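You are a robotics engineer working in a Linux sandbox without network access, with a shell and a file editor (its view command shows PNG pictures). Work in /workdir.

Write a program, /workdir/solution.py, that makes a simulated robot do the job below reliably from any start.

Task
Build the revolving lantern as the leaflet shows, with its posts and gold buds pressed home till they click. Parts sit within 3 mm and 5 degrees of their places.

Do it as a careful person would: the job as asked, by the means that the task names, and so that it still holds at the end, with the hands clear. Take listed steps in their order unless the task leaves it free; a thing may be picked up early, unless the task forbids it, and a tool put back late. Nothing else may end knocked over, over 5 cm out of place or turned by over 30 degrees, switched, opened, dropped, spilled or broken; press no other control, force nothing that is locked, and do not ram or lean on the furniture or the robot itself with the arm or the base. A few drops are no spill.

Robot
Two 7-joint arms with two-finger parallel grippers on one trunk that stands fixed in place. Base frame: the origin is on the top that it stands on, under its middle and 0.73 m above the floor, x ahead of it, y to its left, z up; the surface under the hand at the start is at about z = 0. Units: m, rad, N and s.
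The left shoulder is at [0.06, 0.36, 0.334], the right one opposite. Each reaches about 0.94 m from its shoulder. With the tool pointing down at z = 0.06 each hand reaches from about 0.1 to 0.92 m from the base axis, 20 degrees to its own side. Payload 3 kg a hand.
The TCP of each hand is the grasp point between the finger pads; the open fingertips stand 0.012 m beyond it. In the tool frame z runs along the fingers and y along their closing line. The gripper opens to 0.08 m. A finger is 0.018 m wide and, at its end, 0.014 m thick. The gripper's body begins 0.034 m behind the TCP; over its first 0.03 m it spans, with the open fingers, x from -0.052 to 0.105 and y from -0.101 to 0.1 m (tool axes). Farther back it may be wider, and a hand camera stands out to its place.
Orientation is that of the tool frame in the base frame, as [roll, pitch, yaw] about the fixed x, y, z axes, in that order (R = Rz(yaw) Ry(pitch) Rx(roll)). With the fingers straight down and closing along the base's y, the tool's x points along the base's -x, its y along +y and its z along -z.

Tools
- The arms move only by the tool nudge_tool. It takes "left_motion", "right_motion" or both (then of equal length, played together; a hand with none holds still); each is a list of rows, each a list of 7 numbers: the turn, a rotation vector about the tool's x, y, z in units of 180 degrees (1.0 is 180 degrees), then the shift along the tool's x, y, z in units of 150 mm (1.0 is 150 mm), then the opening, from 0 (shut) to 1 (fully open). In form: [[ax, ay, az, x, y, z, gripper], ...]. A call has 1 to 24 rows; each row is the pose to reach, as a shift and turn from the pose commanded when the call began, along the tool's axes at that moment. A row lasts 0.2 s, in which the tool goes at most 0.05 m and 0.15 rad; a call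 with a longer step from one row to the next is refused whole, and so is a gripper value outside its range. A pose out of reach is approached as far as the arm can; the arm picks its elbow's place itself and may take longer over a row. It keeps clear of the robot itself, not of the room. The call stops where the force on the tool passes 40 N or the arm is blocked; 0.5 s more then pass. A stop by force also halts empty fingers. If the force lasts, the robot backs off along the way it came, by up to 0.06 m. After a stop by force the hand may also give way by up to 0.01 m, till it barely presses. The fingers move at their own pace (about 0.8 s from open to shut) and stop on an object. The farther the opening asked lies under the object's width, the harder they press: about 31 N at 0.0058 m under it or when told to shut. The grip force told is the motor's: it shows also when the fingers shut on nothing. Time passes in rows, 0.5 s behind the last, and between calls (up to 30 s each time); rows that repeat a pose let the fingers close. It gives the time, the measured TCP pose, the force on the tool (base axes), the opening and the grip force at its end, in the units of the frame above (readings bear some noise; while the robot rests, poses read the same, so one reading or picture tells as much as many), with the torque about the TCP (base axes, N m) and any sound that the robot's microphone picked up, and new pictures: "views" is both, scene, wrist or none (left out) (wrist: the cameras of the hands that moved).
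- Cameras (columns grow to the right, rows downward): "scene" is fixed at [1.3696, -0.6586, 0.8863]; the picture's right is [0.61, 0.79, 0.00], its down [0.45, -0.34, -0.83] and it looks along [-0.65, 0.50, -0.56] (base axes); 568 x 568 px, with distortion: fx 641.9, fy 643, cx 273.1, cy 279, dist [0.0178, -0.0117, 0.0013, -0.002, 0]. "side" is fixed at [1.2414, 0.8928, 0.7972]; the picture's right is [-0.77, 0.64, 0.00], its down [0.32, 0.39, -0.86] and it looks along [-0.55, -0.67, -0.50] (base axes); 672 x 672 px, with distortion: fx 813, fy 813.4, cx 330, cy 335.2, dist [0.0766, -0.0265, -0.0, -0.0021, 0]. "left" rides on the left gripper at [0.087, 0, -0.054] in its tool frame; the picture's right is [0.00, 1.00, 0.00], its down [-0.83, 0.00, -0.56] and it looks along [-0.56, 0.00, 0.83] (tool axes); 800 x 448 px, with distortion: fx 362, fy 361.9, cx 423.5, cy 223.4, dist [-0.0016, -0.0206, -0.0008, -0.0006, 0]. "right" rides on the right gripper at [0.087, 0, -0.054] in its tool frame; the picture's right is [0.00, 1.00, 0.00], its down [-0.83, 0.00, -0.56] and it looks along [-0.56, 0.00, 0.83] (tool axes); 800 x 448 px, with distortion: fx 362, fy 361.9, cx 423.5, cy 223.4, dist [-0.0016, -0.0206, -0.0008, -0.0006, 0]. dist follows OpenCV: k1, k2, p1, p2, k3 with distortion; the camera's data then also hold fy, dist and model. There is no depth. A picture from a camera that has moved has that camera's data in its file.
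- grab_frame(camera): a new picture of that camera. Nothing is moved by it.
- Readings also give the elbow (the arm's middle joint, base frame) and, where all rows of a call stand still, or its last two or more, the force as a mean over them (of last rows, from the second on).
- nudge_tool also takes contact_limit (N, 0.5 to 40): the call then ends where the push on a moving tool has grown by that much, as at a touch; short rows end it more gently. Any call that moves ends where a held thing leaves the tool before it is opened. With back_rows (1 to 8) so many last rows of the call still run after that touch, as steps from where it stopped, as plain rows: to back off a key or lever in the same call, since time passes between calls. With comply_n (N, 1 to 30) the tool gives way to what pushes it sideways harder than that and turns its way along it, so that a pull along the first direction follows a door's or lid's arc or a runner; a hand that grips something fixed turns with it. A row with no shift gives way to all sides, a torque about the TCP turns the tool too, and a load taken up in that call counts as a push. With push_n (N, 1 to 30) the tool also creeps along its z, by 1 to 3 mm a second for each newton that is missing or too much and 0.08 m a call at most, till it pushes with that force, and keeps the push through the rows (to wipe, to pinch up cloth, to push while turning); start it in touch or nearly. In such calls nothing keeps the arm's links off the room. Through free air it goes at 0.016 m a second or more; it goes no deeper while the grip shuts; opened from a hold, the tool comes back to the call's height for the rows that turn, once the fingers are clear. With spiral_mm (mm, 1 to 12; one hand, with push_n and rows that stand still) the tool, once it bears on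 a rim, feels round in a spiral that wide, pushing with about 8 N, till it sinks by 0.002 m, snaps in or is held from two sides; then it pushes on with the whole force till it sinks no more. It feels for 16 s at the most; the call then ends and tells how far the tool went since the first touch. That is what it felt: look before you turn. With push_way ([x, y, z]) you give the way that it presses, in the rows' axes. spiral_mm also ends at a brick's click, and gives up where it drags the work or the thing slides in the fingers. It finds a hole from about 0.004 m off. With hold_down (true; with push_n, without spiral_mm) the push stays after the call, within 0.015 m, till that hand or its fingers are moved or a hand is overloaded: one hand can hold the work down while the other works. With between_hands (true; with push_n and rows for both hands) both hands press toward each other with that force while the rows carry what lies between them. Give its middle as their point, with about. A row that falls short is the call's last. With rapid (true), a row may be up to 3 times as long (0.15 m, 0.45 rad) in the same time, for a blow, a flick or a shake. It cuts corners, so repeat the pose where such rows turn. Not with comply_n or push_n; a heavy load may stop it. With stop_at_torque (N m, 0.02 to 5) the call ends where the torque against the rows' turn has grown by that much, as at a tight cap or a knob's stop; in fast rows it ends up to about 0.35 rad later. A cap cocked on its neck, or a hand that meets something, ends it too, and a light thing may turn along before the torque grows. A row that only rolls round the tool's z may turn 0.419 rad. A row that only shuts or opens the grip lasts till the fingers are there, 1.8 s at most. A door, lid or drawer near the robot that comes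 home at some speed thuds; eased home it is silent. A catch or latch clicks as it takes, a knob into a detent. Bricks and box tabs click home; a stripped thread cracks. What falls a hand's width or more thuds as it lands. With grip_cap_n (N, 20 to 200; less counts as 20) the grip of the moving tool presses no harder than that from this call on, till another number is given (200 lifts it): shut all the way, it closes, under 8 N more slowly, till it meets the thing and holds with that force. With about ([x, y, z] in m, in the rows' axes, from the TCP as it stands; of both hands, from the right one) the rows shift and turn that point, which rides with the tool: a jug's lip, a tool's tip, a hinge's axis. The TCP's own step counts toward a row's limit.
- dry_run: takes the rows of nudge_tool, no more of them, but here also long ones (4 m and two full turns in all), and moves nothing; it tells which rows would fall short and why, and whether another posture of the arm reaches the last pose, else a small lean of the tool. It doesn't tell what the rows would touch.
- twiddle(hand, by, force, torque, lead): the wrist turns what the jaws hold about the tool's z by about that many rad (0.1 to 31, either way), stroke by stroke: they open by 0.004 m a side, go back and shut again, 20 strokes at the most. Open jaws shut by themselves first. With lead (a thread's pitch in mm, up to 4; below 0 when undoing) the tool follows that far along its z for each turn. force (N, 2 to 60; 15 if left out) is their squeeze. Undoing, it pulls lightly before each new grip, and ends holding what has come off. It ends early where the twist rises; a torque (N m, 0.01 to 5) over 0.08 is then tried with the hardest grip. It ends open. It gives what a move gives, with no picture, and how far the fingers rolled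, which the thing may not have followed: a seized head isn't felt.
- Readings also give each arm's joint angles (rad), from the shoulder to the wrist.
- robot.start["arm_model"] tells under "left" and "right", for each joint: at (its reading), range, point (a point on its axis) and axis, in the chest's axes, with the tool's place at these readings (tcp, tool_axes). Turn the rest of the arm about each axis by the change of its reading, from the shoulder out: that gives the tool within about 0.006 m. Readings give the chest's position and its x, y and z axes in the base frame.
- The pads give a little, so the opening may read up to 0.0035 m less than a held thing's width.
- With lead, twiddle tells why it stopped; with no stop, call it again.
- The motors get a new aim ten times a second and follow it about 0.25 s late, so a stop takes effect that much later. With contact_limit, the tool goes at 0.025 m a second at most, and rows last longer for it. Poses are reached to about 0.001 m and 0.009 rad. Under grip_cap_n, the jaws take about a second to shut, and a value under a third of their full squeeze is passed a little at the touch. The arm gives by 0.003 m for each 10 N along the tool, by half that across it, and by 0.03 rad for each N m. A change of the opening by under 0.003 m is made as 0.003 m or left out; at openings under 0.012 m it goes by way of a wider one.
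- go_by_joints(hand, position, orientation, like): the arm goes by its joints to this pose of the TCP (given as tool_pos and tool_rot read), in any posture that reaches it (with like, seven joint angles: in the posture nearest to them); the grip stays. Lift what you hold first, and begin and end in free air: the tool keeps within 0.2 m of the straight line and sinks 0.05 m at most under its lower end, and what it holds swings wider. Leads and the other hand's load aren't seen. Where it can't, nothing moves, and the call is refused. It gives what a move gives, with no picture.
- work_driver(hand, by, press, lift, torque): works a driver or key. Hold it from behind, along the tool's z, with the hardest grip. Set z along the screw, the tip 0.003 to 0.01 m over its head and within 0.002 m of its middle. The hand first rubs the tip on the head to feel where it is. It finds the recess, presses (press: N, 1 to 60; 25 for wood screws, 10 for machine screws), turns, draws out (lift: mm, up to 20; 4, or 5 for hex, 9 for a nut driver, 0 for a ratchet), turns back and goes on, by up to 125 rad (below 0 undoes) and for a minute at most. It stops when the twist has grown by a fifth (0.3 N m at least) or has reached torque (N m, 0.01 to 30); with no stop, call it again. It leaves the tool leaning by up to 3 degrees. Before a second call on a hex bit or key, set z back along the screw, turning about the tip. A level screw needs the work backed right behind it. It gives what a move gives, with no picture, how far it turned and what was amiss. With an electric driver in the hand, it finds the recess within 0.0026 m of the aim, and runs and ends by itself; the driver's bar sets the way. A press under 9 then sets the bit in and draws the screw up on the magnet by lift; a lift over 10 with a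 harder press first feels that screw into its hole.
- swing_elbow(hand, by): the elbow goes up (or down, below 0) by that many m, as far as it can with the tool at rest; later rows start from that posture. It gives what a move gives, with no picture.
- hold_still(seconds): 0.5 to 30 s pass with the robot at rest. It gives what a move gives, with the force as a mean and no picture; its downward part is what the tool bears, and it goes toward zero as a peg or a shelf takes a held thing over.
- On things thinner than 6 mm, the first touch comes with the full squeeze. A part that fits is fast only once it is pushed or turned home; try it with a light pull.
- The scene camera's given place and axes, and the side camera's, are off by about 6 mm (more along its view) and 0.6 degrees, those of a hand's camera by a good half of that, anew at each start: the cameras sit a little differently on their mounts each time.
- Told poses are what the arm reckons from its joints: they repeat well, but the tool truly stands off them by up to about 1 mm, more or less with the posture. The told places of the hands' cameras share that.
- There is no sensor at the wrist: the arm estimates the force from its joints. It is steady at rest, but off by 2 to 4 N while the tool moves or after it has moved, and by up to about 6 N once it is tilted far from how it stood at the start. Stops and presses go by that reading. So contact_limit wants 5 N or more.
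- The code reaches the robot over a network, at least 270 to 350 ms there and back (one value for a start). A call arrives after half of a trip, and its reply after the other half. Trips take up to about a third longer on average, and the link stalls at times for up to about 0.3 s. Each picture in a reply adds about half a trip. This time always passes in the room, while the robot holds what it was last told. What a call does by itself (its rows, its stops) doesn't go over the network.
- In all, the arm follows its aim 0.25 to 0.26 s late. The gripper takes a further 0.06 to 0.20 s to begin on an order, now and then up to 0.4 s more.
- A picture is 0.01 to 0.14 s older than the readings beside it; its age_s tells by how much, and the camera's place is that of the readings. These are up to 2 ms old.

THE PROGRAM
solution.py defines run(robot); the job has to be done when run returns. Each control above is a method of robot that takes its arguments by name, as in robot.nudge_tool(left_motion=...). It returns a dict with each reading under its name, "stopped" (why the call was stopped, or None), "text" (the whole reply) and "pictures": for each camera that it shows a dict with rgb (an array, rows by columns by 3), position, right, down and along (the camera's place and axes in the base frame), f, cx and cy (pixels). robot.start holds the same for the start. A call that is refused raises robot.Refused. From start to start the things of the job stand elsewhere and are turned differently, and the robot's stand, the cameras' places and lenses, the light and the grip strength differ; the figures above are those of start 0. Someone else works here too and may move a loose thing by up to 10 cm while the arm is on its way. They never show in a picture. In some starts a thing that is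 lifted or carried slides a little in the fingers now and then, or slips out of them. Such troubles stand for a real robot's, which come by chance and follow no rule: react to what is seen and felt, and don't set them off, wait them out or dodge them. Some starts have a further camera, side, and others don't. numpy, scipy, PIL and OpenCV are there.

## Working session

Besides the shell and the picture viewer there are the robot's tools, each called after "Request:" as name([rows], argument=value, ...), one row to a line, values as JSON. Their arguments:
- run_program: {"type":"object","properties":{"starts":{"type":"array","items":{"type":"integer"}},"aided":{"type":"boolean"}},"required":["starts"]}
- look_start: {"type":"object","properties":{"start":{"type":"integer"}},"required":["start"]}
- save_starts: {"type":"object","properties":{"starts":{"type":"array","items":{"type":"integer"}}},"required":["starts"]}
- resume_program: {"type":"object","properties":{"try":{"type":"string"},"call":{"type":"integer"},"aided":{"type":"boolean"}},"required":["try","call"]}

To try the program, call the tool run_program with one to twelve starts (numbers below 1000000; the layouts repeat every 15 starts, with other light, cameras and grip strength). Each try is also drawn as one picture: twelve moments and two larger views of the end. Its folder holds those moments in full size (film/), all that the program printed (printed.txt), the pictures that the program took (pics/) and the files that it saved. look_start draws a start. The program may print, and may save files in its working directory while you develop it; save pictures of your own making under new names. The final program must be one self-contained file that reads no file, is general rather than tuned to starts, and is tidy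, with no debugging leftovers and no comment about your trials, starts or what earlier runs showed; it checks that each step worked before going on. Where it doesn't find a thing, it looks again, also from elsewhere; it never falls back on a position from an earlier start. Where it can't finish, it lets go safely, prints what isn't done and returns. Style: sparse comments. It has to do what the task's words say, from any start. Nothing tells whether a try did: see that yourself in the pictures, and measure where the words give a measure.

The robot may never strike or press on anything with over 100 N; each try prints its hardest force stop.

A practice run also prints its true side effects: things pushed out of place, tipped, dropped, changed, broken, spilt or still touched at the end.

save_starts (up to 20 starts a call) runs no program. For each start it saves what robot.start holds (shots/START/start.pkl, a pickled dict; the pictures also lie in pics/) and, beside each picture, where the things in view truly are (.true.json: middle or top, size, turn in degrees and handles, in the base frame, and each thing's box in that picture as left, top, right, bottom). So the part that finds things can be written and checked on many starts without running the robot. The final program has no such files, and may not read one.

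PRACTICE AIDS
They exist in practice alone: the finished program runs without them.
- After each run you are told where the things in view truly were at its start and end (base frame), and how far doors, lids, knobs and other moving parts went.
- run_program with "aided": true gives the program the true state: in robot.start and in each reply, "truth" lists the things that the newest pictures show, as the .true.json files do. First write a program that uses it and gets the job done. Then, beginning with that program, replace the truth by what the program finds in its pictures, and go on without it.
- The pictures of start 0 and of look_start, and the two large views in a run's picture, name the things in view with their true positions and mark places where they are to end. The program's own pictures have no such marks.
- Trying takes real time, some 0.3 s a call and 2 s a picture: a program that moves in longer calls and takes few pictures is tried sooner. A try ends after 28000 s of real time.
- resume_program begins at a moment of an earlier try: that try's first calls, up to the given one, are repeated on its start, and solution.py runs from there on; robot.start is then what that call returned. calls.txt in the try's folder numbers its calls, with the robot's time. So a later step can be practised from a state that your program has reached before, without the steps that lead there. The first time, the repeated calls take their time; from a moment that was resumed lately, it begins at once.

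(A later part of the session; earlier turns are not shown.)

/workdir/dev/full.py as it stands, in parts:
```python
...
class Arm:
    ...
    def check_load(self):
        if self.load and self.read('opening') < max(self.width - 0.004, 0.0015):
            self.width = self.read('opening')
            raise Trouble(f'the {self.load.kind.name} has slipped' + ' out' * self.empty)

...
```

```bash
cd /workdir && for r in 017 018 019 020 021 022 023 024 027 028 030; do for d in runs/${r}_start*; do [ -f $d/printed.txt ] && { n=$(grep -c "slipped" $d/printed.txt); [ $n -gt 0 ] && echo "$d: $(grep slipped $d/printed.txt | sed 's/Trying again: the //; s/ has slipped//' | tr '\n' ' ' | cut -c1-150) || $(tail -1 $d/printed.txt | cut -c1-60)"; }; done; done; ls runs | cut -c1-3 | uniq -c
```

```text
runs/018_start1021: top frame out.  || The lantern is built.
runs/018_start1024: bud out.  || Stopped: the bud could not be placed. Not placed: 1 x bud
runs/018_start1026: top frame out.  || The lantern is built.
runs/018_start1033: post out.  || Stopped: the post could not be placed. Not placed: 1 x post,
runs/021_start1058: bud out. bud. drum out.  || Stopped: the drum could not be placed. Not placed: 1 x drum,
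runs/021_start1059: post. bud out.  || The lantern is built.
runs/022_start1065: post out.  || Stopped: the post could not be placed. Not placed: 2 x post,
runs/022_start1066: post out.  || Stopped: the post could not be placed. Not placed: 1 x post,
runs/022_start1067: post out. post.  || The lantern is built.
runs/022_start1068: post out.  || The lantern is built.
runs/022_start1069: post out.  || The lantern is built.
runs/022_start1070: post out.  || The lantern is built.
runs/022_start1071: post out.  || The lantern is built.
runs/022_start1072: post out.  || The lantern is built.
runs/022_start1073: post out.  || The lantern is built.
runs/022_start1074: post.  || The lantern is built.
runs/022_start1075: post out.  || The lantern is built.
runs/022_start1076: post out. post.  || The lantern is built.
runs/023_start1082: bud out. bud. On putting it down: the bud out.  || The lantern is built.
runs/023_start1084: bud.  || The lantern is built.
runs/024_start1094: post. drum out.  || The lantern is built.
runs/024_start1098: post out. top frame out.  || The lantern is built.
runs/024_start1099: bud. bud out.  || The lantern is built.
runs/027_start1107: post out.  || Stopped: the post could not be placed. Not placed: 2 x post,
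runs/027_start1109: yellow screen out.  || The lantern is built.
runs/027_start1111: yellow screen out.  || The lantern is built.
runs/028_start1110: bud out. lamp out. yellow screen out.  || Stopped: the bud could not be placed. Not placed: 1 x bud
runs/030_start1118: bud out. bud out. post. post out.  || Stopped: the post could not be placed. Not placed: 1 x post,
runs/030_start1120: bud out.  || The lantern is built.
runs/030_start1121: yellow screen out.  || The lantern is built.
runs/030_start1122: bud out.  || The lantern is built.
runs/030_start1123: post out.  || Stopped: the post could not be placed. Not placed: 1 x post,
runs/030_start1125: bud out.  || The lantern is built.
runs/030_start1129: top frame out.  || The lantern is built.
      1 002
      1 003
      1 004
      1 005
      1 006
      2 007
      8 008
      7 009
      1 010
      1 011
      1 012
      1 013
      8 014
      3 015
      4 016
     12 017
     12 018
      1 019
     10 020
     12 021
     12 022
     12 023
     12 024
      1 025
      1 026
     12 027
      3 028
      1 029
     12 030
```

```bash
cd /workdir && grep -nE "bud|  ! |force|search" runs/030_start1116/log.txt | grep -v survey | cut -c1-200 | head -60; grep -E "track_part" runs/030_start11*/log.txt | awk '{print $7, $0}' | sort -n | head -40 | cut -c1-190
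```

```text
5:  46   84.6  40.0 shift bud left cost 12.6 pick([520.4 235.6  32.1] y170 l0) place([574.1 385.4  32.1] y-139 l0)
10:  62  146.7  40.4       nudge_tool left lim 6 pos [574.6 385.5  31.9] F [-2.   0.5  0.1] open 0.0289 stopped in row 21 (left hand): the force on the tool changed by as much as was asked; the comman
11:  64  150.4  55.9 shift bud left cost 13.2 pick([344.  198.6  27.3] y-180 l15) place([583.2 479.3  27.3] y42 l15)
16:  82  202.7  56.4       nudge_tool left lim 6 pos [583.2 479.5  27.3] F [-0.1 -0.1  0.7] open 0.0211 stopped in row 21 (left hand): the force on the tool changed by as much as was asked; the comman
17:  84  206.4  71.2 shift bud left cost 14.0 pick([598.9 295.8  29.7] y20 l15) place([606.2 330.4  29.7] y117 l15)
22:  99  251.9  71.5       nudge_tool left lim 6 pos [606.2 330.3  29.7] F [-0.1  0.9  1.9] open 0.0306 stopped in row 21 (left hand): the force on the tool changed by as much as was asked; the comman
90: 213  505.4  97.5       nudge_tool left lim 7 pos [476.  105.4 137.2] F [-0.8 -1.   0.2] open 0.0041 stopped in row 12 (left hand): the force on the tool changed by as much as was asked; the comman
109: 240  559.6 101.4       nudge_tool left lim 7 pos [476.  104.6 169.1] F [-0.9  2.6  1.4] open 0.015 stopped in row 7 (left hand): the force on the tool changed by as much as was asked; the command
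126: 265  617.0 104.3       nudge_tool left lim 7 pos [408.5 104.2 171.9] F [-0.2 -0.4  0.2] open 0.0041 stopped in row 7 (left hand): the force on the tool changed by as much as was asked; the comman
143: 289  672.5 107.2       nudge_tool left lim 7 pos [543.4 106.6 173.3] F [ 0.1 -1.7  0.9] open 0.0041 stopped in row 7 (left hand): the force on the tool changed by as much as was asked; the comman
162: 315  728.0 111.7       nudge_tool left lim 7 pos [477.2  37.8 172.9] F [-0.6 -0.1  1.7] open 0.0041 stopped in row 7 (left hand): the force on the tool changed by as much as was asked; the comman
182: 342  789.4 116.6       nudge_tool left lim 7 pos [475.  173.2 173.3] F [0.7 0.3 0.3] open 0.0041 stopped in row 7 (left hand): the force on the tool changed by as much as was asked; the commanded
196: 365  840.1 122.4       nudge_tool left lim 7 pos [475.5 105.5 206.2] F [-0.2 -0.3  0.4] open 0.0211 stopped in row 18 (left hand): the force on the tool changed by as much as was asked; the comma
200: 368  844.5 125.2 insert bud left cost 6.5 pick([514.1 304.3  29.1] y-111 l0) place([406.3 178.4 203.3] y90 l90)
216: 395  902.8 131.4 insert bud left cost 5.4 pick([570.7 384.3  27.7] y-90 l6) place([544.6 176.3 204.2] y75 l90)
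226: 416  948.4 134.8       nudge_tool left lim 7 pos [543.7 174.  209.1] F [1.  0.9 3.3] open 0.0207 stopped in row 10 (left hand): the force on the tool changed by as much as was asked; the commande
228: 419  954.4 134.8       nudge_tool left lim 36 pos [543.3 174.7 204.8] F [2.2 2.3 4.4] open 0.0204 stopped in row 7 (left hand): the force on the tool changed by as much as was asked; the commande
237: 428  972.7 139.3       nudge_tool left lim 7 pos [544.8 177.2 214.3] F [2.3 0.1 3. ] open 0.0204 stopped in row 8 (left hand): the force on the tool changed by as much as was asked; the commanded
244: 435  986.1 142.1       nudge_tool left lim 7 pos [545.4 176.8 213.9] F [0.9 1.8 4.4] open 0.0204 stopped in row 7 (left hand): the force on the tool changed by as much as was asked; the commanded
251: 442  999.8 144.8       nudge_tool left lim 7 pos [543.9 177.3 214.2] F [ 2.6 -0.9  3.7] open 0.0204 stopped in row 8 (left hand): the force on the tool changed by as much as was asked; the comman
258: 449 1013.2 147.5       nudge_tool left lim 7 pos [544.1 178.5 214.8] F [ 1.8 -0.1  4.1] open 0.0204 stopped in row 8 (left hand): the force on the tool changed by as much as was asked; the comman
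267: 459 1033.0 150.0       nudge_tool left lim 36 pos [543.2 175.3 204.3] F [-0.7  2.9  5.5] open 0.0204 stopped in row 7 (left hand): the force on the tool changed by as much as was asked; the comma
274: 467 1048.0 152.9       nudge_tool left lim 7 pos [541.8 180.2 213.8] F [ 1.9 -0.1  4. ] open 0.0204 stopped in row 8 (left hand): the force on the tool changed by as much as was asked; the comman
281: 474 1061.8 155.8       nudge_tool left lim 7 pos [546.  181.1 214.8] F [1.8 1.9 3.3] open 0.0204 stopped in row 7 (left hand): the force on the tool changed by as much as was asked; the commanded
288: 481 1075.3 158.5       nudge_tool left lim 7 pos [546.2 176.3 212.5] F [2.7 1.1 2.4] open 0.0204 stopped in row 8 (left hand): the force on the tool changed by as much as was asked; the commanded
300: 494 1099.7 162.1       nudge_tool left lim 36 pos [542.7 176.5 203.3] F [0.5 2.  5.1] open 0.0204 stopped in row 6 (left hand): the force on the tool passed its limit at 43 N (the readings are fr
301: 496 1102.5 162.1   ! insert the bud does not go in
303: 502 1119.8 162.1       nudge_tool left lim 6 pos [577.4 390.4  27.1] F [-1.2  0.1 -1.1] open 0.0201 stopped in row 21 (left hand): the force on the tool changed by as much as was asked; the comma
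304: 504 1123.1 163.1 insert bud left cost 6.2 pick([577.3 390.8  27.7] y86 l6) place([544.3 178.4 203.5] y-119 l90)
314: 524 1168.9 165.5       nudge_tool left lim 7 pos [544.8 179.9 215.2] F [2.2 0.7 3.5] open 0.0204 stopped in row 7 (left hand): the force on the tool changed by as much as was asked; the commanded
320: 529 1179.2 167.6       nudge_tool left lim 7 pos [544.7 180.5 215.1] F [1.4 0.8 2.9] open 0.0204 stopped in row 8 (left hand): the force on the tool changed by as much as was asked; the commanded
327: 536 1192.2 169.7       nudge_tool left lim 7 pos [546.  180.1 215.4] F [4.3 1.5 3.8] open 0.0204 stopped in row 8 (left hand): the force on the tool changed by as much as was asked; the commanded
334: 543 1205.2 171.8       nudge_tool left lim 7 pos [542.9 179.9 214.5] F [3.5 0.8 1.9] open 0.0204 stopped in row 8 (left hand): the force on the tool changed by as much as was asked; the commanded
341: 550 1218.1 173.8       nudge_tool left lim 7 pos [544.1 182.  215.7] F [2.2 2.  4.1] open 0.0204 stopped in row 8 (left hand): the force on the tool changed by as much as was asked; the commanded
348: 557 1231.1 176.0       nudge_tool left lim 7 pos [544.7 179.  214.6] F [2.4 0.8 4.3] open 0.0204 stopped in row 8 (left hand): the force on the tool changed by as much as was asked; the commanded
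355: 564 1244.0 178.1       nudge_tool left lim 7 pos [543.4 182.1 215.6] F [4.5 0.5 2.2] open 0.0204 stopped in row 8 (left hand): the force on the tool changed by as much as was asked; the commanded
362: 571 1256.6 180.1       nudge_tool left lim 7 pos [546.4 182.3 216.4] F [2.3 0.3 2.8] open 0.0204 stopped in row 7 (left hand): the force on the tool changed by as much as was asked; the commanded
369: 578 1269.5 182.2       nudge_tool left lim 7 pos [545.9 178.4 214.5] F [2.5 1.9 3.2] open 0.0204 stopped in row 7 (left hand): the force on the tool changed by as much as was asked; the commanded
378: 588 1288.7 184.3       nudge_tool left lim 36 pos [542.5 178.3 205.5] F [1.9 0.4 3.5] open 0.0204 stopped in row 6 (left hand): the force on the tool changed by as much as was asked; the commande
379: 590 1291.4 184.3   ! insert the bud does not go in
381: 596 1312.0 184.4       nudge_tool left lim 6 pos [576.7 390.   27.7] F [-1.2 -0.3  0.4] open 0.0204 stopped in row 21 (left hand): the force on the tool changed by as much as was asked; the comma
382: 598 1315.1 185.4 insert bud left cost 6.5 pick([576.7 389.6  27.7] y-91 l5) place([545.2 178.3 204.1] y31 l90)
398: 624 1368.5 190.3       nudge_tool left lim 7 pos [543.2 178.1 209.5] F [ 3.7 -0.5  2.6] open 0.0204 stopped in row 9 (left hand): the force on the tool changed by as much as was asked; the comman
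399: 625 1370.8 190.3       nudge_tool left lim 36 pos [543.1 178.  209.2] F [3.5 0.9 2. ] open 0.0204 stopped in row 7 (left hand): the force on the tool changed by as much as was asked; the commande
400: 627 1374.0 190.4       nudge_tool left lim 36 pos [542.8 178.6 207.8] F [2.9 1.8 3.1] open 0.0204 stopped in row 7 (left hand): the force on the tool changed by as much as was asked; the commande
406: 633 1385.6 192.6       nudge_tool left lim 7 pos [544.2 179.1 212.3] F [-0.5 -2.1  2.4] open 0.0204 stopped in row 7 (left hand): the force on the tool changed by as much as was asked; the comman
413: 640 1398.5 195.0       nudge_tool left lim 7 pos [546.8 179.7 216. ] F [3.1 0.  4.2] open 0.0204 stopped in row 6 (left hand): the force on the tool changed by as much as was asked; the commanded
426: 653 1422.1 199.6       nudge_tool left lim 7 pos [543.2 179.4 206.4] F [ 3.3 -1.1  5.1] open 0.0204 stopped in row 9 (left hand): the force on the tool changed by as much as was asked; the comman
428: 656 1428.0 199.6       nudge_tool left lim 36 pos [543.3 179.4 205.9] F [ 2.3 -0.3  5.6] open 0.0204 stopped in row 6 (left hand): the force on the tool changed by as much as was asked; the comma
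438: 667 1447.3 203.0       nudge_tool left lim 7 pos [546.  180.5 215. ] F [1.7 1.6 4.3] open 0.0204 stopped in row 6 (left hand): the force on the tool changed by as much as was asked; the commanded
445: 674 1461.1 205.2       nudge_tool left lim 7 pos [544.  178.9 206.6] F [-0.6  0.   4.3] open 0.0204 stopped in row 10 (left hand): the force on the tool changed by as much as was asked; the comma
447: 677 1467.1 205.2       nudge_tool left lim 36 pos [544.2 179.1 204.6] F [2.7 0.2 1.6] open 0.0207 stopped in row 7 (left hand): the force on the tool passed its limit at 41 N (the readings are fr
457: 688 1486.2 208.4       nudge_tool left lim 7 pos [545.5 183.3 211. ] F [2.2 2.  3. ] open 0.0204 stopped in row 9 (left hand): the force on the tool changed by as much as was asked; the commanded
464: 695 1499.0 210.5       nudge_tool left lim 7 pos [550.4 183.3 212.6] F [1.9 1.3 3.6] open 0.0204 stopped in row 8 (left hand): the force on the tool changed by as much as was asked; the commanded
471: 702 1512.5 212.4       nudge_tool left lim 7 pos [549.2 179.  211.4] F [4.5 0.2 3.4] open 0.0204 stopped in row 9 (left hand): the force on the tool changed by as much as was asked; the commanded
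483: 715 1536.7 215.7       nudge_tool left lim 36 pos [544.5 180.1 200.2] F [4.3 2.6 2.6] open 0.0204 stopped in row 7 (left hand): the force on the tool passed its limit at 42 N (the readings are fr
484: 717 1539.5 215.7   ! insert the bud does not go in
486: 723 1556.6 215.8       nudge_tool left lim 6 pos [576.2 393.8  26.7] F [-1.7  1.   2. ] open 0.0204 stopped in row 21 (left hand): the force on the tool changed by as much as was asked; the comma
487: 725 1559.8 216.7 insert bud left cost 7.9 pick([609.3 324.9  29.1] y-135 l0) place([544.  185.3 203.2] y77 l90)
500: 749 1607.9 220.4 insert bud left cost 6.9 pick([576.4 396.9  27.7] y-97 l10) place([547.5  40.5 204.2] y-89 l75)
share runs/030_start1116/log.txt:  50  121.5  40.2   track_part -> share 0.80 moved [ 1.3 -0.6 -0.1] 2.9deg ERR [1.5 0.4 1.4] tilt 84.4/90.0
share runs/030_start1116/log.txt:  52  125.2  40.3   track_part -> share 0.81 moved [-0.3  0.6 -0.5] 0.3deg ERR [1.2 1.  1.4] tilt 84.4/90.0
share runs/030_start1116/log.txt:  70  175.9  56.0   track_part -> share 0.67 moved [ 0.5  0.2 -0. ] 0.2deg ERR [0.2 0.4 0.5] tilt 83.7/87.0
share runs/030_start1116/log.txt:  72  179.6  56.2   track_part -> share 0.59 moved [ 0.1  0.1 -0.3] 1.0deg ERR [0.3 0.5 0.5] tilt 83.7/87.0
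share runs/030_start1116/log.txt:  87  226.7  71.3   track_part -> share 0.42 moved [-0.7  0.  -0. ] 2.8deg ERR [0.2 1.6 0.1] tilt 90.0/90.0
share runs/030_start1116/log.txt:  89  230.3  71.4   track_part -> share 0.45 moved [ 0.1 -0.3 -0.3] 1.0deg ERR [0.4 1.3 0.1] tilt 90.0/90.0
share runs/030_start1116/log.txt: 104  277.3  87.2   track_part -> share 0.66 moved [-0.5  0.2 -0.6] 0.5deg ERR [-0.3  0.6  0. ] tilt 0.5/0.0
share runs/030_start1116/log.txt: 106  281.0  87.3   track_part -> share 0.72 moved [-0.1 -0.1  0.5] 1.0deg ERR [-0.4  0.4  0.5] tilt 0.1/0.0
share runs/030_start1116/log.txt: 127  324.6  89.3   track_part -> share 0.69 moved [-0.3 -0.4 -0.5] 1.1deg ERR [-0.2  0.6  0.2] tilt 0.6/0.0
share runs/030_start1116/log.txt: 129  328.3  89.4   track_part -> share 0.73 moved [-0.2 -0.2  0.7] 1.2deg ERR [-0.4  0.4  0.8] tilt 0.1/0.0
share runs/030_start1116/log.txt: 154  381.2  91.7   track_part -> share 0.76 moved [ 0.1  0.  -0.5] 0.8deg ERR [ 0.3  0.7 -0. ] tilt 0.8/0.0
share runs/030_start1116/log.txt: 156  384.8  91.9   track_part -> share 0.79 moved [0.5 0.6 1.5] 1.4deg ERR [0.8 1.3 1.5] tilt 0.3/0.0
share runs/030_start1116/log.txt: 174  421.2  93.4   track_part -> share 0.70 moved [-0.2 -0.  -0.6] 0.8deg ERR [-0.3  0.7  0.2] tilt 0.4/0.0
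share runs/030_start1116/log.txt: 176  424.7  93.5   track_part -> share 0.79 moved [ 0.  -0.2  0.3] 0.7deg ERR [-0.3  0.6  0.5] tilt 0.2/0.0
share runs/030_start1116/log.txt: 198  471.6  95.9   track_part -> share 0.41 moved [ 1.   0.4 -0. ] 0.4deg ERR [-0.4  1.5  0. ] tilt 0.0/0.0
share runs/030_start1116/log.txt: 200  475.4  96.1   track_part -> share 0.43 moved [0.1 0.1 0.2] 2.5deg ERR [-0.3  1.6  0. ] tilt 0.0/0.0
share runs/030_start1116/log.txt: 221  518.7  98.7   track_part -> share 0.58 moved [-0.1  0.6 -0.1] 2.0deg ERR [-0.4  1.1 -0.5] tilt 0.0/0.0
share runs/030_start1116/log.txt: 223  522.3  98.9   track_part -> share 0.55 moved [-0.2  0.  -0.5] 1.7deg ERR [-0.6  1.1 -0.5] tilt 0.0/0.0
share runs/030_start1116/log.txt: 248  575.1 102.6   track_part -> share 0.55 moved [ 0.2  2.2 -0.1] 1.0deg ERR [ 0.3  2.1 -0.8] tilt 2.8/2.0
share runs/030_start1116/log.txt: 250  578.9 102.7   track_part -> share 0.67 moved [ 0.6 -0.3  0.1] 0.4deg ERR [ 0.9  1.9 -0.7] tilt 2.4/2.0
share runs/030_start1116/log.txt: 272  631.1 105.3   track_part -> share 0.86 moved [1.7 1.1 0.4] 0.2deg ERR [ 1.6  1.3 -0.1] tilt 2.2/2.0
share runs/030_start1116/log.txt: 274  634.8 105.4   track_part -> share 0.89 moved [0.  0.  0.2] 0.1deg ERR [1.6 1.3 0.1] tilt 2.3/2.0
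share runs/030_start1116/log.txt: 295  683.0 108.4   track_part -> share 0.84 moved [0.5 1.4 0.2] 0.3deg ERR [ 0.8  1.4 -0.3] tilt 2.5/2.0
share runs/030_start1116/log.txt: 297  686.7 108.5   track_part -> share 0.86 moved [ 0.3 -0.1  0.6] 0.1deg ERR [1.1 1.3 0.3] tilt 2.4/2.0
share runs/030_start1116/log.txt: 322  742.5 112.9   track_part -> share 0.86 moved [1.2 1.3 0.6] 0.1deg ERR [ 1.1  1.  -0.2] tilt 2.5/3.0
share runs/030_start1116/log.txt: 324  746.2 113.1   track_part -> share 0.89 moved [0.4 0.3 0.7] 0.2deg ERR [1.5 1.3 0.5] tilt 2.5/3.0
share runs/030_start1116/log.txt: 350  804.0 118.1   track_part -> share 0.81 moved [-0.4  0.4 -0.3] 0.0deg ERR [-1.1  1.3  0. ] tilt 0.0/0.0
share runs/030_start1116/log.txt: 352  807.7 118.5   track_part -> share 0.81 moved [ 0.  -0.  -0.1] 0.1deg ERR [-1.   1.2 -0. ] tilt 0.0/0.0
share runs/030_start1116/log.txt: 372  854.3 125.3   track_part -> share 0.75 moved [ 0.7  0.8 -0. ] 0.1deg ERR [0.3 1.5 0.1] tilt 90.0/90.0
share runs/030_start1116/log.txt: 374  857.9 125.4   track_part -> share 0.77 moved [-0.3 -0.1 -0.4] 0.2deg ERR [-0.   1.3  0.1] tilt 90.0/90.0
share runs/030_start1116/log.txt: 401  916.3 131.6   track_part -> share 0.40 moved [ 7.2  6.7 -0.1] 5.7deg ERR [-0.1  2.9  2.4] tilt 84.4/110.0
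share runs/030_start1116/log.txt: 403  919.7 131.7   track_part -> share 0.36 moved [-0.2 -0.4 -0. ] 1.9deg ERR [-0.3  2.4  2.4] tilt 84.4/110.0
share runs/030_start1116/log.txt: 509 1134.8 163.2   track_part -> share 0.29 moved [-1.7 -0.5 -0. ] 2.3deg ERR [-1.2 -2.9  2.4] tilt 84.5/110.0
share runs/030_start1116/log.txt: 511 1138.4 163.3   track_part -> share 0.31 moved [ 0.3  0.1 -0.2] 1.1deg ERR [-0.8 -2.7  2.4] tilt 84.5/110.0
share runs/030_start1116/log.txt: 603 1326.6 185.5   track_part -> share 0.42 moved [ 0.   5.1 -0.1] 7.2deg ERR [0.8 3.6 2.3] tilt 84.6/110.0
share runs/030_start1116/log.txt: 605 1330.1 185.6   track_part -> share 0.40 moved [-0.2 -0.5 -0.1] 0.4deg ERR [0.6 3.  2.3] tilt 84.6/110.0
share runs/030_start1116/log.txt: 730 1568.2 216.8   track_part -> share 0.60 moved [ 0.4 -0.1 -0. ] 0.0deg ERR [0.7 1.8 0.1] tilt 90.0/90.0
share runs/030_start1116/log.txt: 732 1571.8 216.9   track_part -> share 0.54 moved [-0.3  0.  -0.3] 0.3deg ERR [0.4 1.8 0.1] tilt 90.0/90.0
share runs/030_start1116/log.txt: 754 1619.4 220.5   track_part -> share 0.46 moved [ 2.3  7.6 -0.1] 10.5deg ERR [0.9 2.4 2.3] tilt 84.5/110.0
share runs/030_start1116/log.txt: 756 1623.0 220.6   track_part -> share 0.45 moved [-0.3  0.  -0. ] 1.6deg ERR [0.5 2.4 2.3] tilt 84.5/110.0
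```

```bash
cd /workdir && grep -E "track_part.*/(9[1-9]|1[0-9][0-9])\.0" runs/0[23]*/log.txt | cut -c6-170; ls runs/030_start1116 | grep -E "look0(39|40|50|51|60|75)"
```

```text
021_start1054/log.txt:  49  120.7  46.8   track_part -> share 0.83 moved [-0.1 -0.4 -0.1] 0.1deg ERR [-0.1  0.2  0.1] tilt 100.3/101.0
021_start1054/log.txt:  51  124.2  46.9   track_part -> share 0.82 moved [0.4 0.1 0.6] 0.0deg ERR [0.3 0.3 0.1] tilt 100.3/101.0
021_start1054/log.txt:  71  175.4  53.4   track_part -> share 0.53 moved [-0.2 -1.5  0. ] 1.1deg ERR [-0.8  0.5  0.1] tilt 100.3/101.0
021_start1054/log.txt:  75  182.6  53.7   track_part -> share 0.45 moved [ 0.8  0.4 -0.2] 0.2deg ERR [-0.   0.9  0.1] tilt 100.3/101.0
021_start1054/log.txt:  88  212.3  59.6   track_part -> share 0.48 moved [ 0.8 -0.1 -0.4] 0.5deg ERR [0.  1.  0.1] tilt 100.3/101.0
021_start1054/log.txt:  90  215.9  59.7   track_part -> share 0.49 moved [-0.1 -0.1 -0.3] 0.3deg ERR [-0.1  0.9  0.1] tilt 100.3/101.0
021_start1056/log.txt: 413  997.8 176.4   track_part -> share 0.47 moved [ 1.2 -3.   0. ] 6.9deg ERR [-1.9  1.   1.1] tilt 90.0/110.0
021_start1056/log.txt: 415 1001.6 176.5   track_part -> share 0.43 moved [ 0.2 -0.2  0.1] 4.8deg ERR [-1.7  0.8  1.1] tilt 90.0/110.0
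021_start1058/log.txt: 113  297.0  85.5   track_part -> share 0.82 moved [ 0.  -0.1 -0. ] 0.5deg ERR [-0.3  0.1  0.2] tilt 109.1/110.0
021_start1058/log.txt: 115  300.4  85.6   track_part -> share 0.77 moved [ 0.2 -0.5  0.8] 0.7deg ERR [-0.1 -0.4  0.2] tilt 109.1/110.0
021_start1059/log.txt: 443  938.8 131.3   track_part -> share 0.62 moved [ 0.4 -0.8 -0. ] 2.7deg ERR [ 0.6 -0.1  0.5] tilt 105.0/110.0
021_start1059/log.txt: 445  942.3 131.4   track_part -> share 0.60 moved [ 0.1  0.1 -0.1] 0.4deg ERR [ 0.6 -0.1  0.5] tilt 105.0/110.0
021_start1060/log.txt:  67  176.8  70.7   track_part -> share 0.71 moved [ 0.3  1.1 -0. ] 5.2deg ERR [1.7 0.2 0.5] tilt 104.6/110.0
021_start1060/log.txt:  69  180.5  70.8   track_part -> share 0.75 moved [ 0.1  0.  -0.1] 1.0deg ERR [1.8 0.3 0.5] tilt 104.6/110.0
021_start1060/log.txt: 412  924.8 142.7   track_part -> share 0.58 moved [ 2.1 -2.2 -0.1] 0.9deg ERR [ 2.3 -0.3  0.5] tilt 104.7/110.0
021_start1060/log.txt: 414  928.3 142.8   track_part -> share 0.54 moved [-0.3  0.3 -0.3] 1.8deg ERR [ 2.  -0.   0.5] tilt 104.7/110.0
022_start1075/log.txt: 143  290.5  32.7   track_part -> share 0.66 moved [ 1.3 -0.4 -0.4] 1.3deg ERR [ 1.  -0.6  0.2] tilt 99.6/99.0
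022_start1075/log.txt: 145  293.9  32.8   track_part -> share 0.53 moved [ 0.3 -0.   0.2] 1.0deg ERR [ 1.3 -0.6  0.4] tilt 99.2/99.0
022_start1075/log.txt: 179  364.3  40.5   track_part -> share 0.55 moved [ 1.2 -0.4 -0.5] 2.0deg ERR [ 1.3 -0.5 -0.4] tilt 99.5/99.0
022_start1075/log.txt: 181  367.7  40.6   track_part -> share 0.52 moved [ 0.2 -0.1  0.3] 0.6deg ERR [ 1.5 -0.6 -0.1] tilt 99.0/99.0
023_start1083/log.txt:  67  170.3  38.6   track_part -> share 0.45 moved [-3.7 -1.4  0.2] 4.4deg ERR [-2.3 -2.3  6.1] tilt 90.0/101.0
023_start1083/log.txt:  69  173.9  38.8   track_part -> share 0.31 moved [ 0.8 -0.2  0.2] 0.6deg ERR [-0.4 -0.3  0.1] tilt 100.3/101.0
023_start1084/log.txt:  49  118.3  41.5   track_part -> share 0.81 moved [ 0.1 -0.5 -0.1] 0.1deg ERR [1.3 0.  0.1] tilt 100.3/101.0
023_start1084/log.txt:  51  121.8  41.6   track_part -> share 0.82 moved [-0.1 -0.  -0.3] 0.0deg ERR [1.2 0.  0.1] tilt 100.3/101.0
023_start1084/log.txt:  72  172.1  46.5   track_part -> share 0.48 moved [-0.7 -1.6  0. ] 1.3deg ERR [-0.7  0.5  0.1] tilt 100.3/101.0
023_start1084/log.txt:  76  179.8  46.7   track_part -> share 0.46 moved [ 0.2 -0.7 -0.6] 0.1deg ERR [-0.5 -0.1  0.1] tilt 100.3/101.0
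023_start1088/log.txt:  88  220.7  52.0   track_part -> share 0.81 moved [ 1.3 -0.3 -0.1] 0.1deg ERR [0.6 0.2 0.1] tilt 109.7/110.0
023_start1088/log.txt:  90  224.2  52.1   track_part -> share 0.81 moved [-0.2  0.3 -0.5] 0.9deg ERR [0.3 0.5 0.1] tilt 109.7/110.0
023_start1088/log.txt: 475 1042.8 142.8   track_part -> share 0.62 moved [ 0.5 -1.1 -0.1] 0.3deg ERR [0.7 0.4 0.1] tilt 109.7/110.0
023_start1088/log.txt: 477 1046.5 143.0   track_part -> share 0.64 moved [-0.3  0.3 -0.5] 0.2deg ERR [0.5 0.8 0.1] tilt 109.7/110.0
024_start1090/log.txt:  67  168.1  63.0   track_part -> share 0.72 moved [ 0.5 -0.3 -0. ] 2.9deg ERR [0.7 0.6 0.3] tilt 108.0/110.0
024_start1090/log.txt:  69  171.6  63.1   track_part -> share 0.75 moved [ 0.3 -0.1 -0. ] 0.2deg ERR [1.  0.5 0.3] tilt 108.0/110.0
024_start1090/log.txt: 402  888.1 130.1   track_part -> share 0.64 moved [ 0.7 -0.2 -0. ] 1.2deg ERR [ 0.2 -0.4  0.2] tilt 108.1/110.0
024_start1090/log.txt: 404  891.5 130.2   track_part -> share 0.67 moved [ 0.2 -0.  -0.1] 0.8deg ERR [ 0.4 -0.4  0.2] tilt 108.1/110.0
024_start1096/log.txt:  86  222.0  69.5   track_part -> share 0.54 moved [ 1.3 -1.8 -0.1] 0.2deg ERR [ 1.2 -1.4  0.3] tilt 107.2/110.0
024_start1096/log.txt:  90  229.7  69.6   track_part -> share 0.56 moved [-0.8  0.9 -1. ] 0.4deg ERR [ 0.4 -0.5  0.3] tilt 107.2/110.0
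024_start1096/log.txt: 105  278.2  89.7   track_part -> share 0.66 moved [ 2.1  0.3 -0.1] 1.0deg ERR [ 1.9 -0.3  0.3] tilt 107.2/110.0
024_start1096/log.txt: 107  281.7  89.8   track_part -> share 0.67 moved [-1.3 -0.1 -1.1] 1.0deg ERR [ 0.6 -0.4  0.3] tilt 107.2/110.0
024_start1096/log.txt: 489 1073.8 154.2   track_part -> share 0.63 moved [ 1.2 -1.2 -0.1] 0.2deg ERR [1.4 0.1 0.3] tilt 107.4/110.0
024_start1096/log.txt: 491 1077.3 154.3   track_part -> share 0.69 moved [-1.2 -0.2 -1.1] 0.2deg ERR [ 0.2 -0.1  0.3] tilt 107.4/110.0
024_start1099/log.txt:  49  119.1  43.5   track_part -> share 0.82 moved [-0.1 -0.5 -0.1] 0.1deg ERR [-0.6 -0.3  0.1] tilt 100.3/101.0
024_start1099/log.txt:  51  122.6  43.6   track_part -> share 0.81 moved [0.4 0.1 0.7] 0.1deg ERR [-0.2 -0.2  0.1] tilt 100.3/101.0
024_start1099/log.txt:  68  165.3  47.4   track_part -> share 0.60 moved [ 0.1 -1.4 -0.3] 1.3deg ERR [0.5 0.2 0.1] tilt 100.3/101.0
024_start1099/log.txt:  70  168.8  47.6   track_part -> share 0.56 moved [-1.3  0.5  0.6] 0.4deg ERR [-0.9  0.7  0.1] tilt 100.3/101.0
024_start1101/log.txt: 422  937.2 117.8   track_part -> share 0.54 moved [ 1.2 -3.4 -0. ] 9.1deg ERR [ 1.  -0.7  1.1] tilt 90.0/110.0
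024_start1101/log.txt: 424  940.5 117.9   track_part -> share 0.51 moved [-0.2  0.2  0.2] 1.5deg ERR [ 0.9 -0.1  0.4] tilt 105.5/110.0
024_start1101/log.txt: 473 1041.6 128.7   track_part -> share 0.59 moved [ 0.3 -0.4 -0. ] 0.8deg ERR [ 1.3 -0.5  0.4] tilt 105.5/110.0
024_start1101/log.txt: 475 1045.1 128.8   track_part -> share 0.55 moved [-0.6  0.5 -0.4] 0.9deg ERR [0.7 0.  0.4] tilt 105.5/110.0
028_start1105/log.txt:  67  167.8  60.2   track_part -> share 0.84 moved [-0.6  1.  -0.1] 1.0deg ERR [-0.6  0.8  0.2] tilt 108.6/110.0
028_start1105/log.txt:  69  171.2  60.3   track_part -> share 0.83 moved [0.1 0.3 0.2] 0.9deg ERR [-0.5  1.1  0.2] tilt 108.6/110.0
028_start1105/log.txt: 400  873.5 124.3   track_part -> share 0.58 moved [ 0.1  0.2 -0. ] 1.6deg ERR [-0.6  0.9  0.2] tilt 108.7/110.0
028_start1105/log.txt: 402  876.9 124.4   track_part -> share 0.58 moved [ 0.3 -0.2 -0.3] 0.2deg ERR [-0.3  0.7  0.2] tilt 108.7/110.0
030_start1116/log.txt: 401  916.3 131.6   track_part -> share 0.40 moved [ 7.2  6.7 -0.1] 5.7deg ERR [-0.1  2.9  2.4] tilt 84.4/110.0
030_start1116/log.txt: 403  919.7 131.7   track_part -> share 0.36 moved [-0.2 -0.4 -0. ] 1.9deg ERR [-0.3  2.4  2.4] tilt 84.4/110.0
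030_start1116/log.txt: 509 1134.8 163.2   track_part -> share 0.29 moved [-1.7 -0.5 -0. ] 2.3deg ERR [-1.2 -2.9  2.4] tilt 84.5/110.0
030_start1116/log.txt: 511 1138.4 163.3   track_part -> share 0.31 moved [ 0.3  0.1 -0.2] 1.1deg ERR [-0.8 -2.7  2.4] tilt 84.5/110.0
030_start1116/log.txt: 603 1326.6 185.5   track_part -> share 0.42 moved [ 0.   5.1 -0.1] 7.2deg ERR [0.8 3.6 2.3] tilt 84.6/110.0
030_start1116/log.txt: 605 1330.1 185.6   track_part -> share 0.40 moved [-0.2 -0.5 -0.1] 0.4deg ERR [0.6 3.  2.3] tilt 84.6/110.0
030_start1116/log.txt: 754 1619.4 220.5   track_part -> share 0.46 moved [ 2.3  7.6 -0.1] 10.5deg ERR [0.9 2.4 2.3] tilt 84.5/110.0
030_start1116/log.txt: 756 1623.0 220.6   track_part -> share 0.45 moved [-0.3  0.  -0. ] 1.6deg ERR [0.5 2.4 2.3] tilt 84.5/110.0
030_start1116/log.txt: 815 1737.3 231.6   track_part -> share 0.42 moved [ 4.   4.8 -0.1] 13.5deg ERR [1.9 1.4 2.5] tilt 83.8/110.0
030_start1116/log.txt: 817 1741.0 231.7   track_part -> share 0.38 moved [-0.4  0.2 -0.1] 0.5deg ERR [1.5 1.6 2.5] tilt 83.8/110.0
030_start1116/log.txt: 926 1947.4 255.2   track_part -> share 0.45 moved [ 3.4  0.5 -0. ] 7.1deg ERR [0.7 1.8 2.5] tilt 83.7/110.0
030_start1116/log.txt: 928 1951.0 255.4   track_part -> share 0.36 moved [-0.2  0.4 -0.2] 2.6deg ERR [0.5 2.2 2.5] tilt 83.7/110.0
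030_start1116/log.txt:1037 2161.5 277.0   track_part -> share 0.36 moved [-1.7 -0.8 -0. ] 12.3deg ERR [-2.1  1.2  2.5] tilt 83.7/110.0
030_start1116/log.txt:1039 2165.1 277.1   track_part -> share 0.31 moved [ 0.4  0.3 -0.1] 1.5deg ERR [-1.7  1.5  2.5] tilt 83.7/110.0
030_start1117/log.txt:  67  168.9  61.8   track_part -> share 0.78 moved [-0.7 -0.6 -0.1] 3.3deg ERR [-0.3 -0.9  0.4] tilt 105.9/110.0
030_start1117/log.txt:  69  172.4  61.9   track_part -> share 0.84 moved [ 0.2  0.8 -1. ] 2.4deg ERR [-0.1 -0.1  0.4] tilt 105.9/110.0
030_start1117/log.txt: 402  863.6 129.7   track_part -> share 0.62 moved [-1.  -1.1 -0. ] 10.2deg ERR [0.8 0.3 0.4] tilt 106.0/112.0
030_start1117/log.txt: 404  867.0 129.8   track_part -> share 0.67 moved [-0.6 -1.  -0.7] 1.9deg ERR [ 0.2 -0.7  0.4] tilt 106.0/112.0
030_start1118/log.txt: 112  280.0  71.6   track_part -> share 0.83 moved [ 0.1  0.  -0. ] 1.7deg ERR [-0.2  1.1  0.1] tilt 109.7/110.0
030_start1118/log.txt: 114  283.5  71.8   track_part -> share 0.80 moved [ 0.2 -0.1  0.1] 0.4deg ERR [-0.   1.   0.1] tilt 109.7/110.0
030_start1120/log.txt:  67  170.9  72.6   track_part -> share 0.66 moved [ 0.9  0.5 -0.1] 3.6deg ERR [1.2 0.6 0.3] tilt 107.0/110.0
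030_start1120/log.txt:  69  174.3  72.7   track_part -> share 0.70 moved [ 0.2  0.2 -0.2] 1.0deg ERR [1.3 0.8 0.3] tilt 107.0/110.0
030_start1120/log.txt: 408  884.1 140.2   track_part -> share 0.55 moved [-0.   2.2 -0.1] 1.1deg ERR [-0.8  2.4  0.3] tilt 107.0/110.0
030_start1120/log.txt: 410  887.5 140.3   track_part -> share 0.57 moved [ 0.1 -0.5 -0.5] 0.1deg ERR [-0.7  1.9  0.3] tilt 107.0/110.0
030_start1125/log.txt: 148  359.7  94.8   track_part -> share 0.78 moved [ 0.4  0.3 -0. ] 1.0deg ERR [0.8 0.7 0.2] tilt 108.8/110.0
030_start1125/log.txt: 151  364.9  94.9   track_part -> share 0.82 moved [ 0.2 -0.7  0.5] 0.1deg ERR [1.  0.1 0.2] tilt 108.8/110.0
030_start1125/log.txt: 534 1173.0 167.4   track_part -> share 0.80 moved [-0.2 -1.2 -0. ] 0.9deg ERR [-0.1 -0.4  0.2] tilt 109.0/110.0
030_start1125/log.txt: 540 1191.3 167.8   track_part -> share 0.77 moved [-0.2  0.1  0.1] 0.3deg ERR [-0.3 -0.3  0.2] tilt 109.0/110.0
030_start1129/log.txt:  49  118.3  50.6   track_part -> share 0.80 moved [-0.3 -0.4 -0. ] 0.3deg ERR [-0.6 -1.   0.1] tilt 100.3/101.0
030_start1129/log.txt:  51  122.0  50.8   track_part -> share 0.79 moved [0.9 0.2 1.6] 0.0deg ERR [ 0.3 -0.8  0.1] tilt 100.3/101.0
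030_start1129/log.txt:  70  170.5  55.1   track_part -> share 0.63 moved [-1.5  1.6  0. ] 2.0deg ERR [ 0.3 -0.5  0.1] tilt 100.3/101.0
030_start1129/log.txt:  73  175.8  55.3   track_part -> share 0.53 moved [-0.2 -0.2  0.2] 0.1deg ERR [ 0.1 -0.7  0.1] tilt 100.3/101.0
look0390.pkl
look0401.pkl
look0403.pkl
look0408.pkl
look0509.pkl
look0511.pkl
look0516.pkl
look0603.pkl
look0605.pkl
look0754.pkl
look0756.pkl
```

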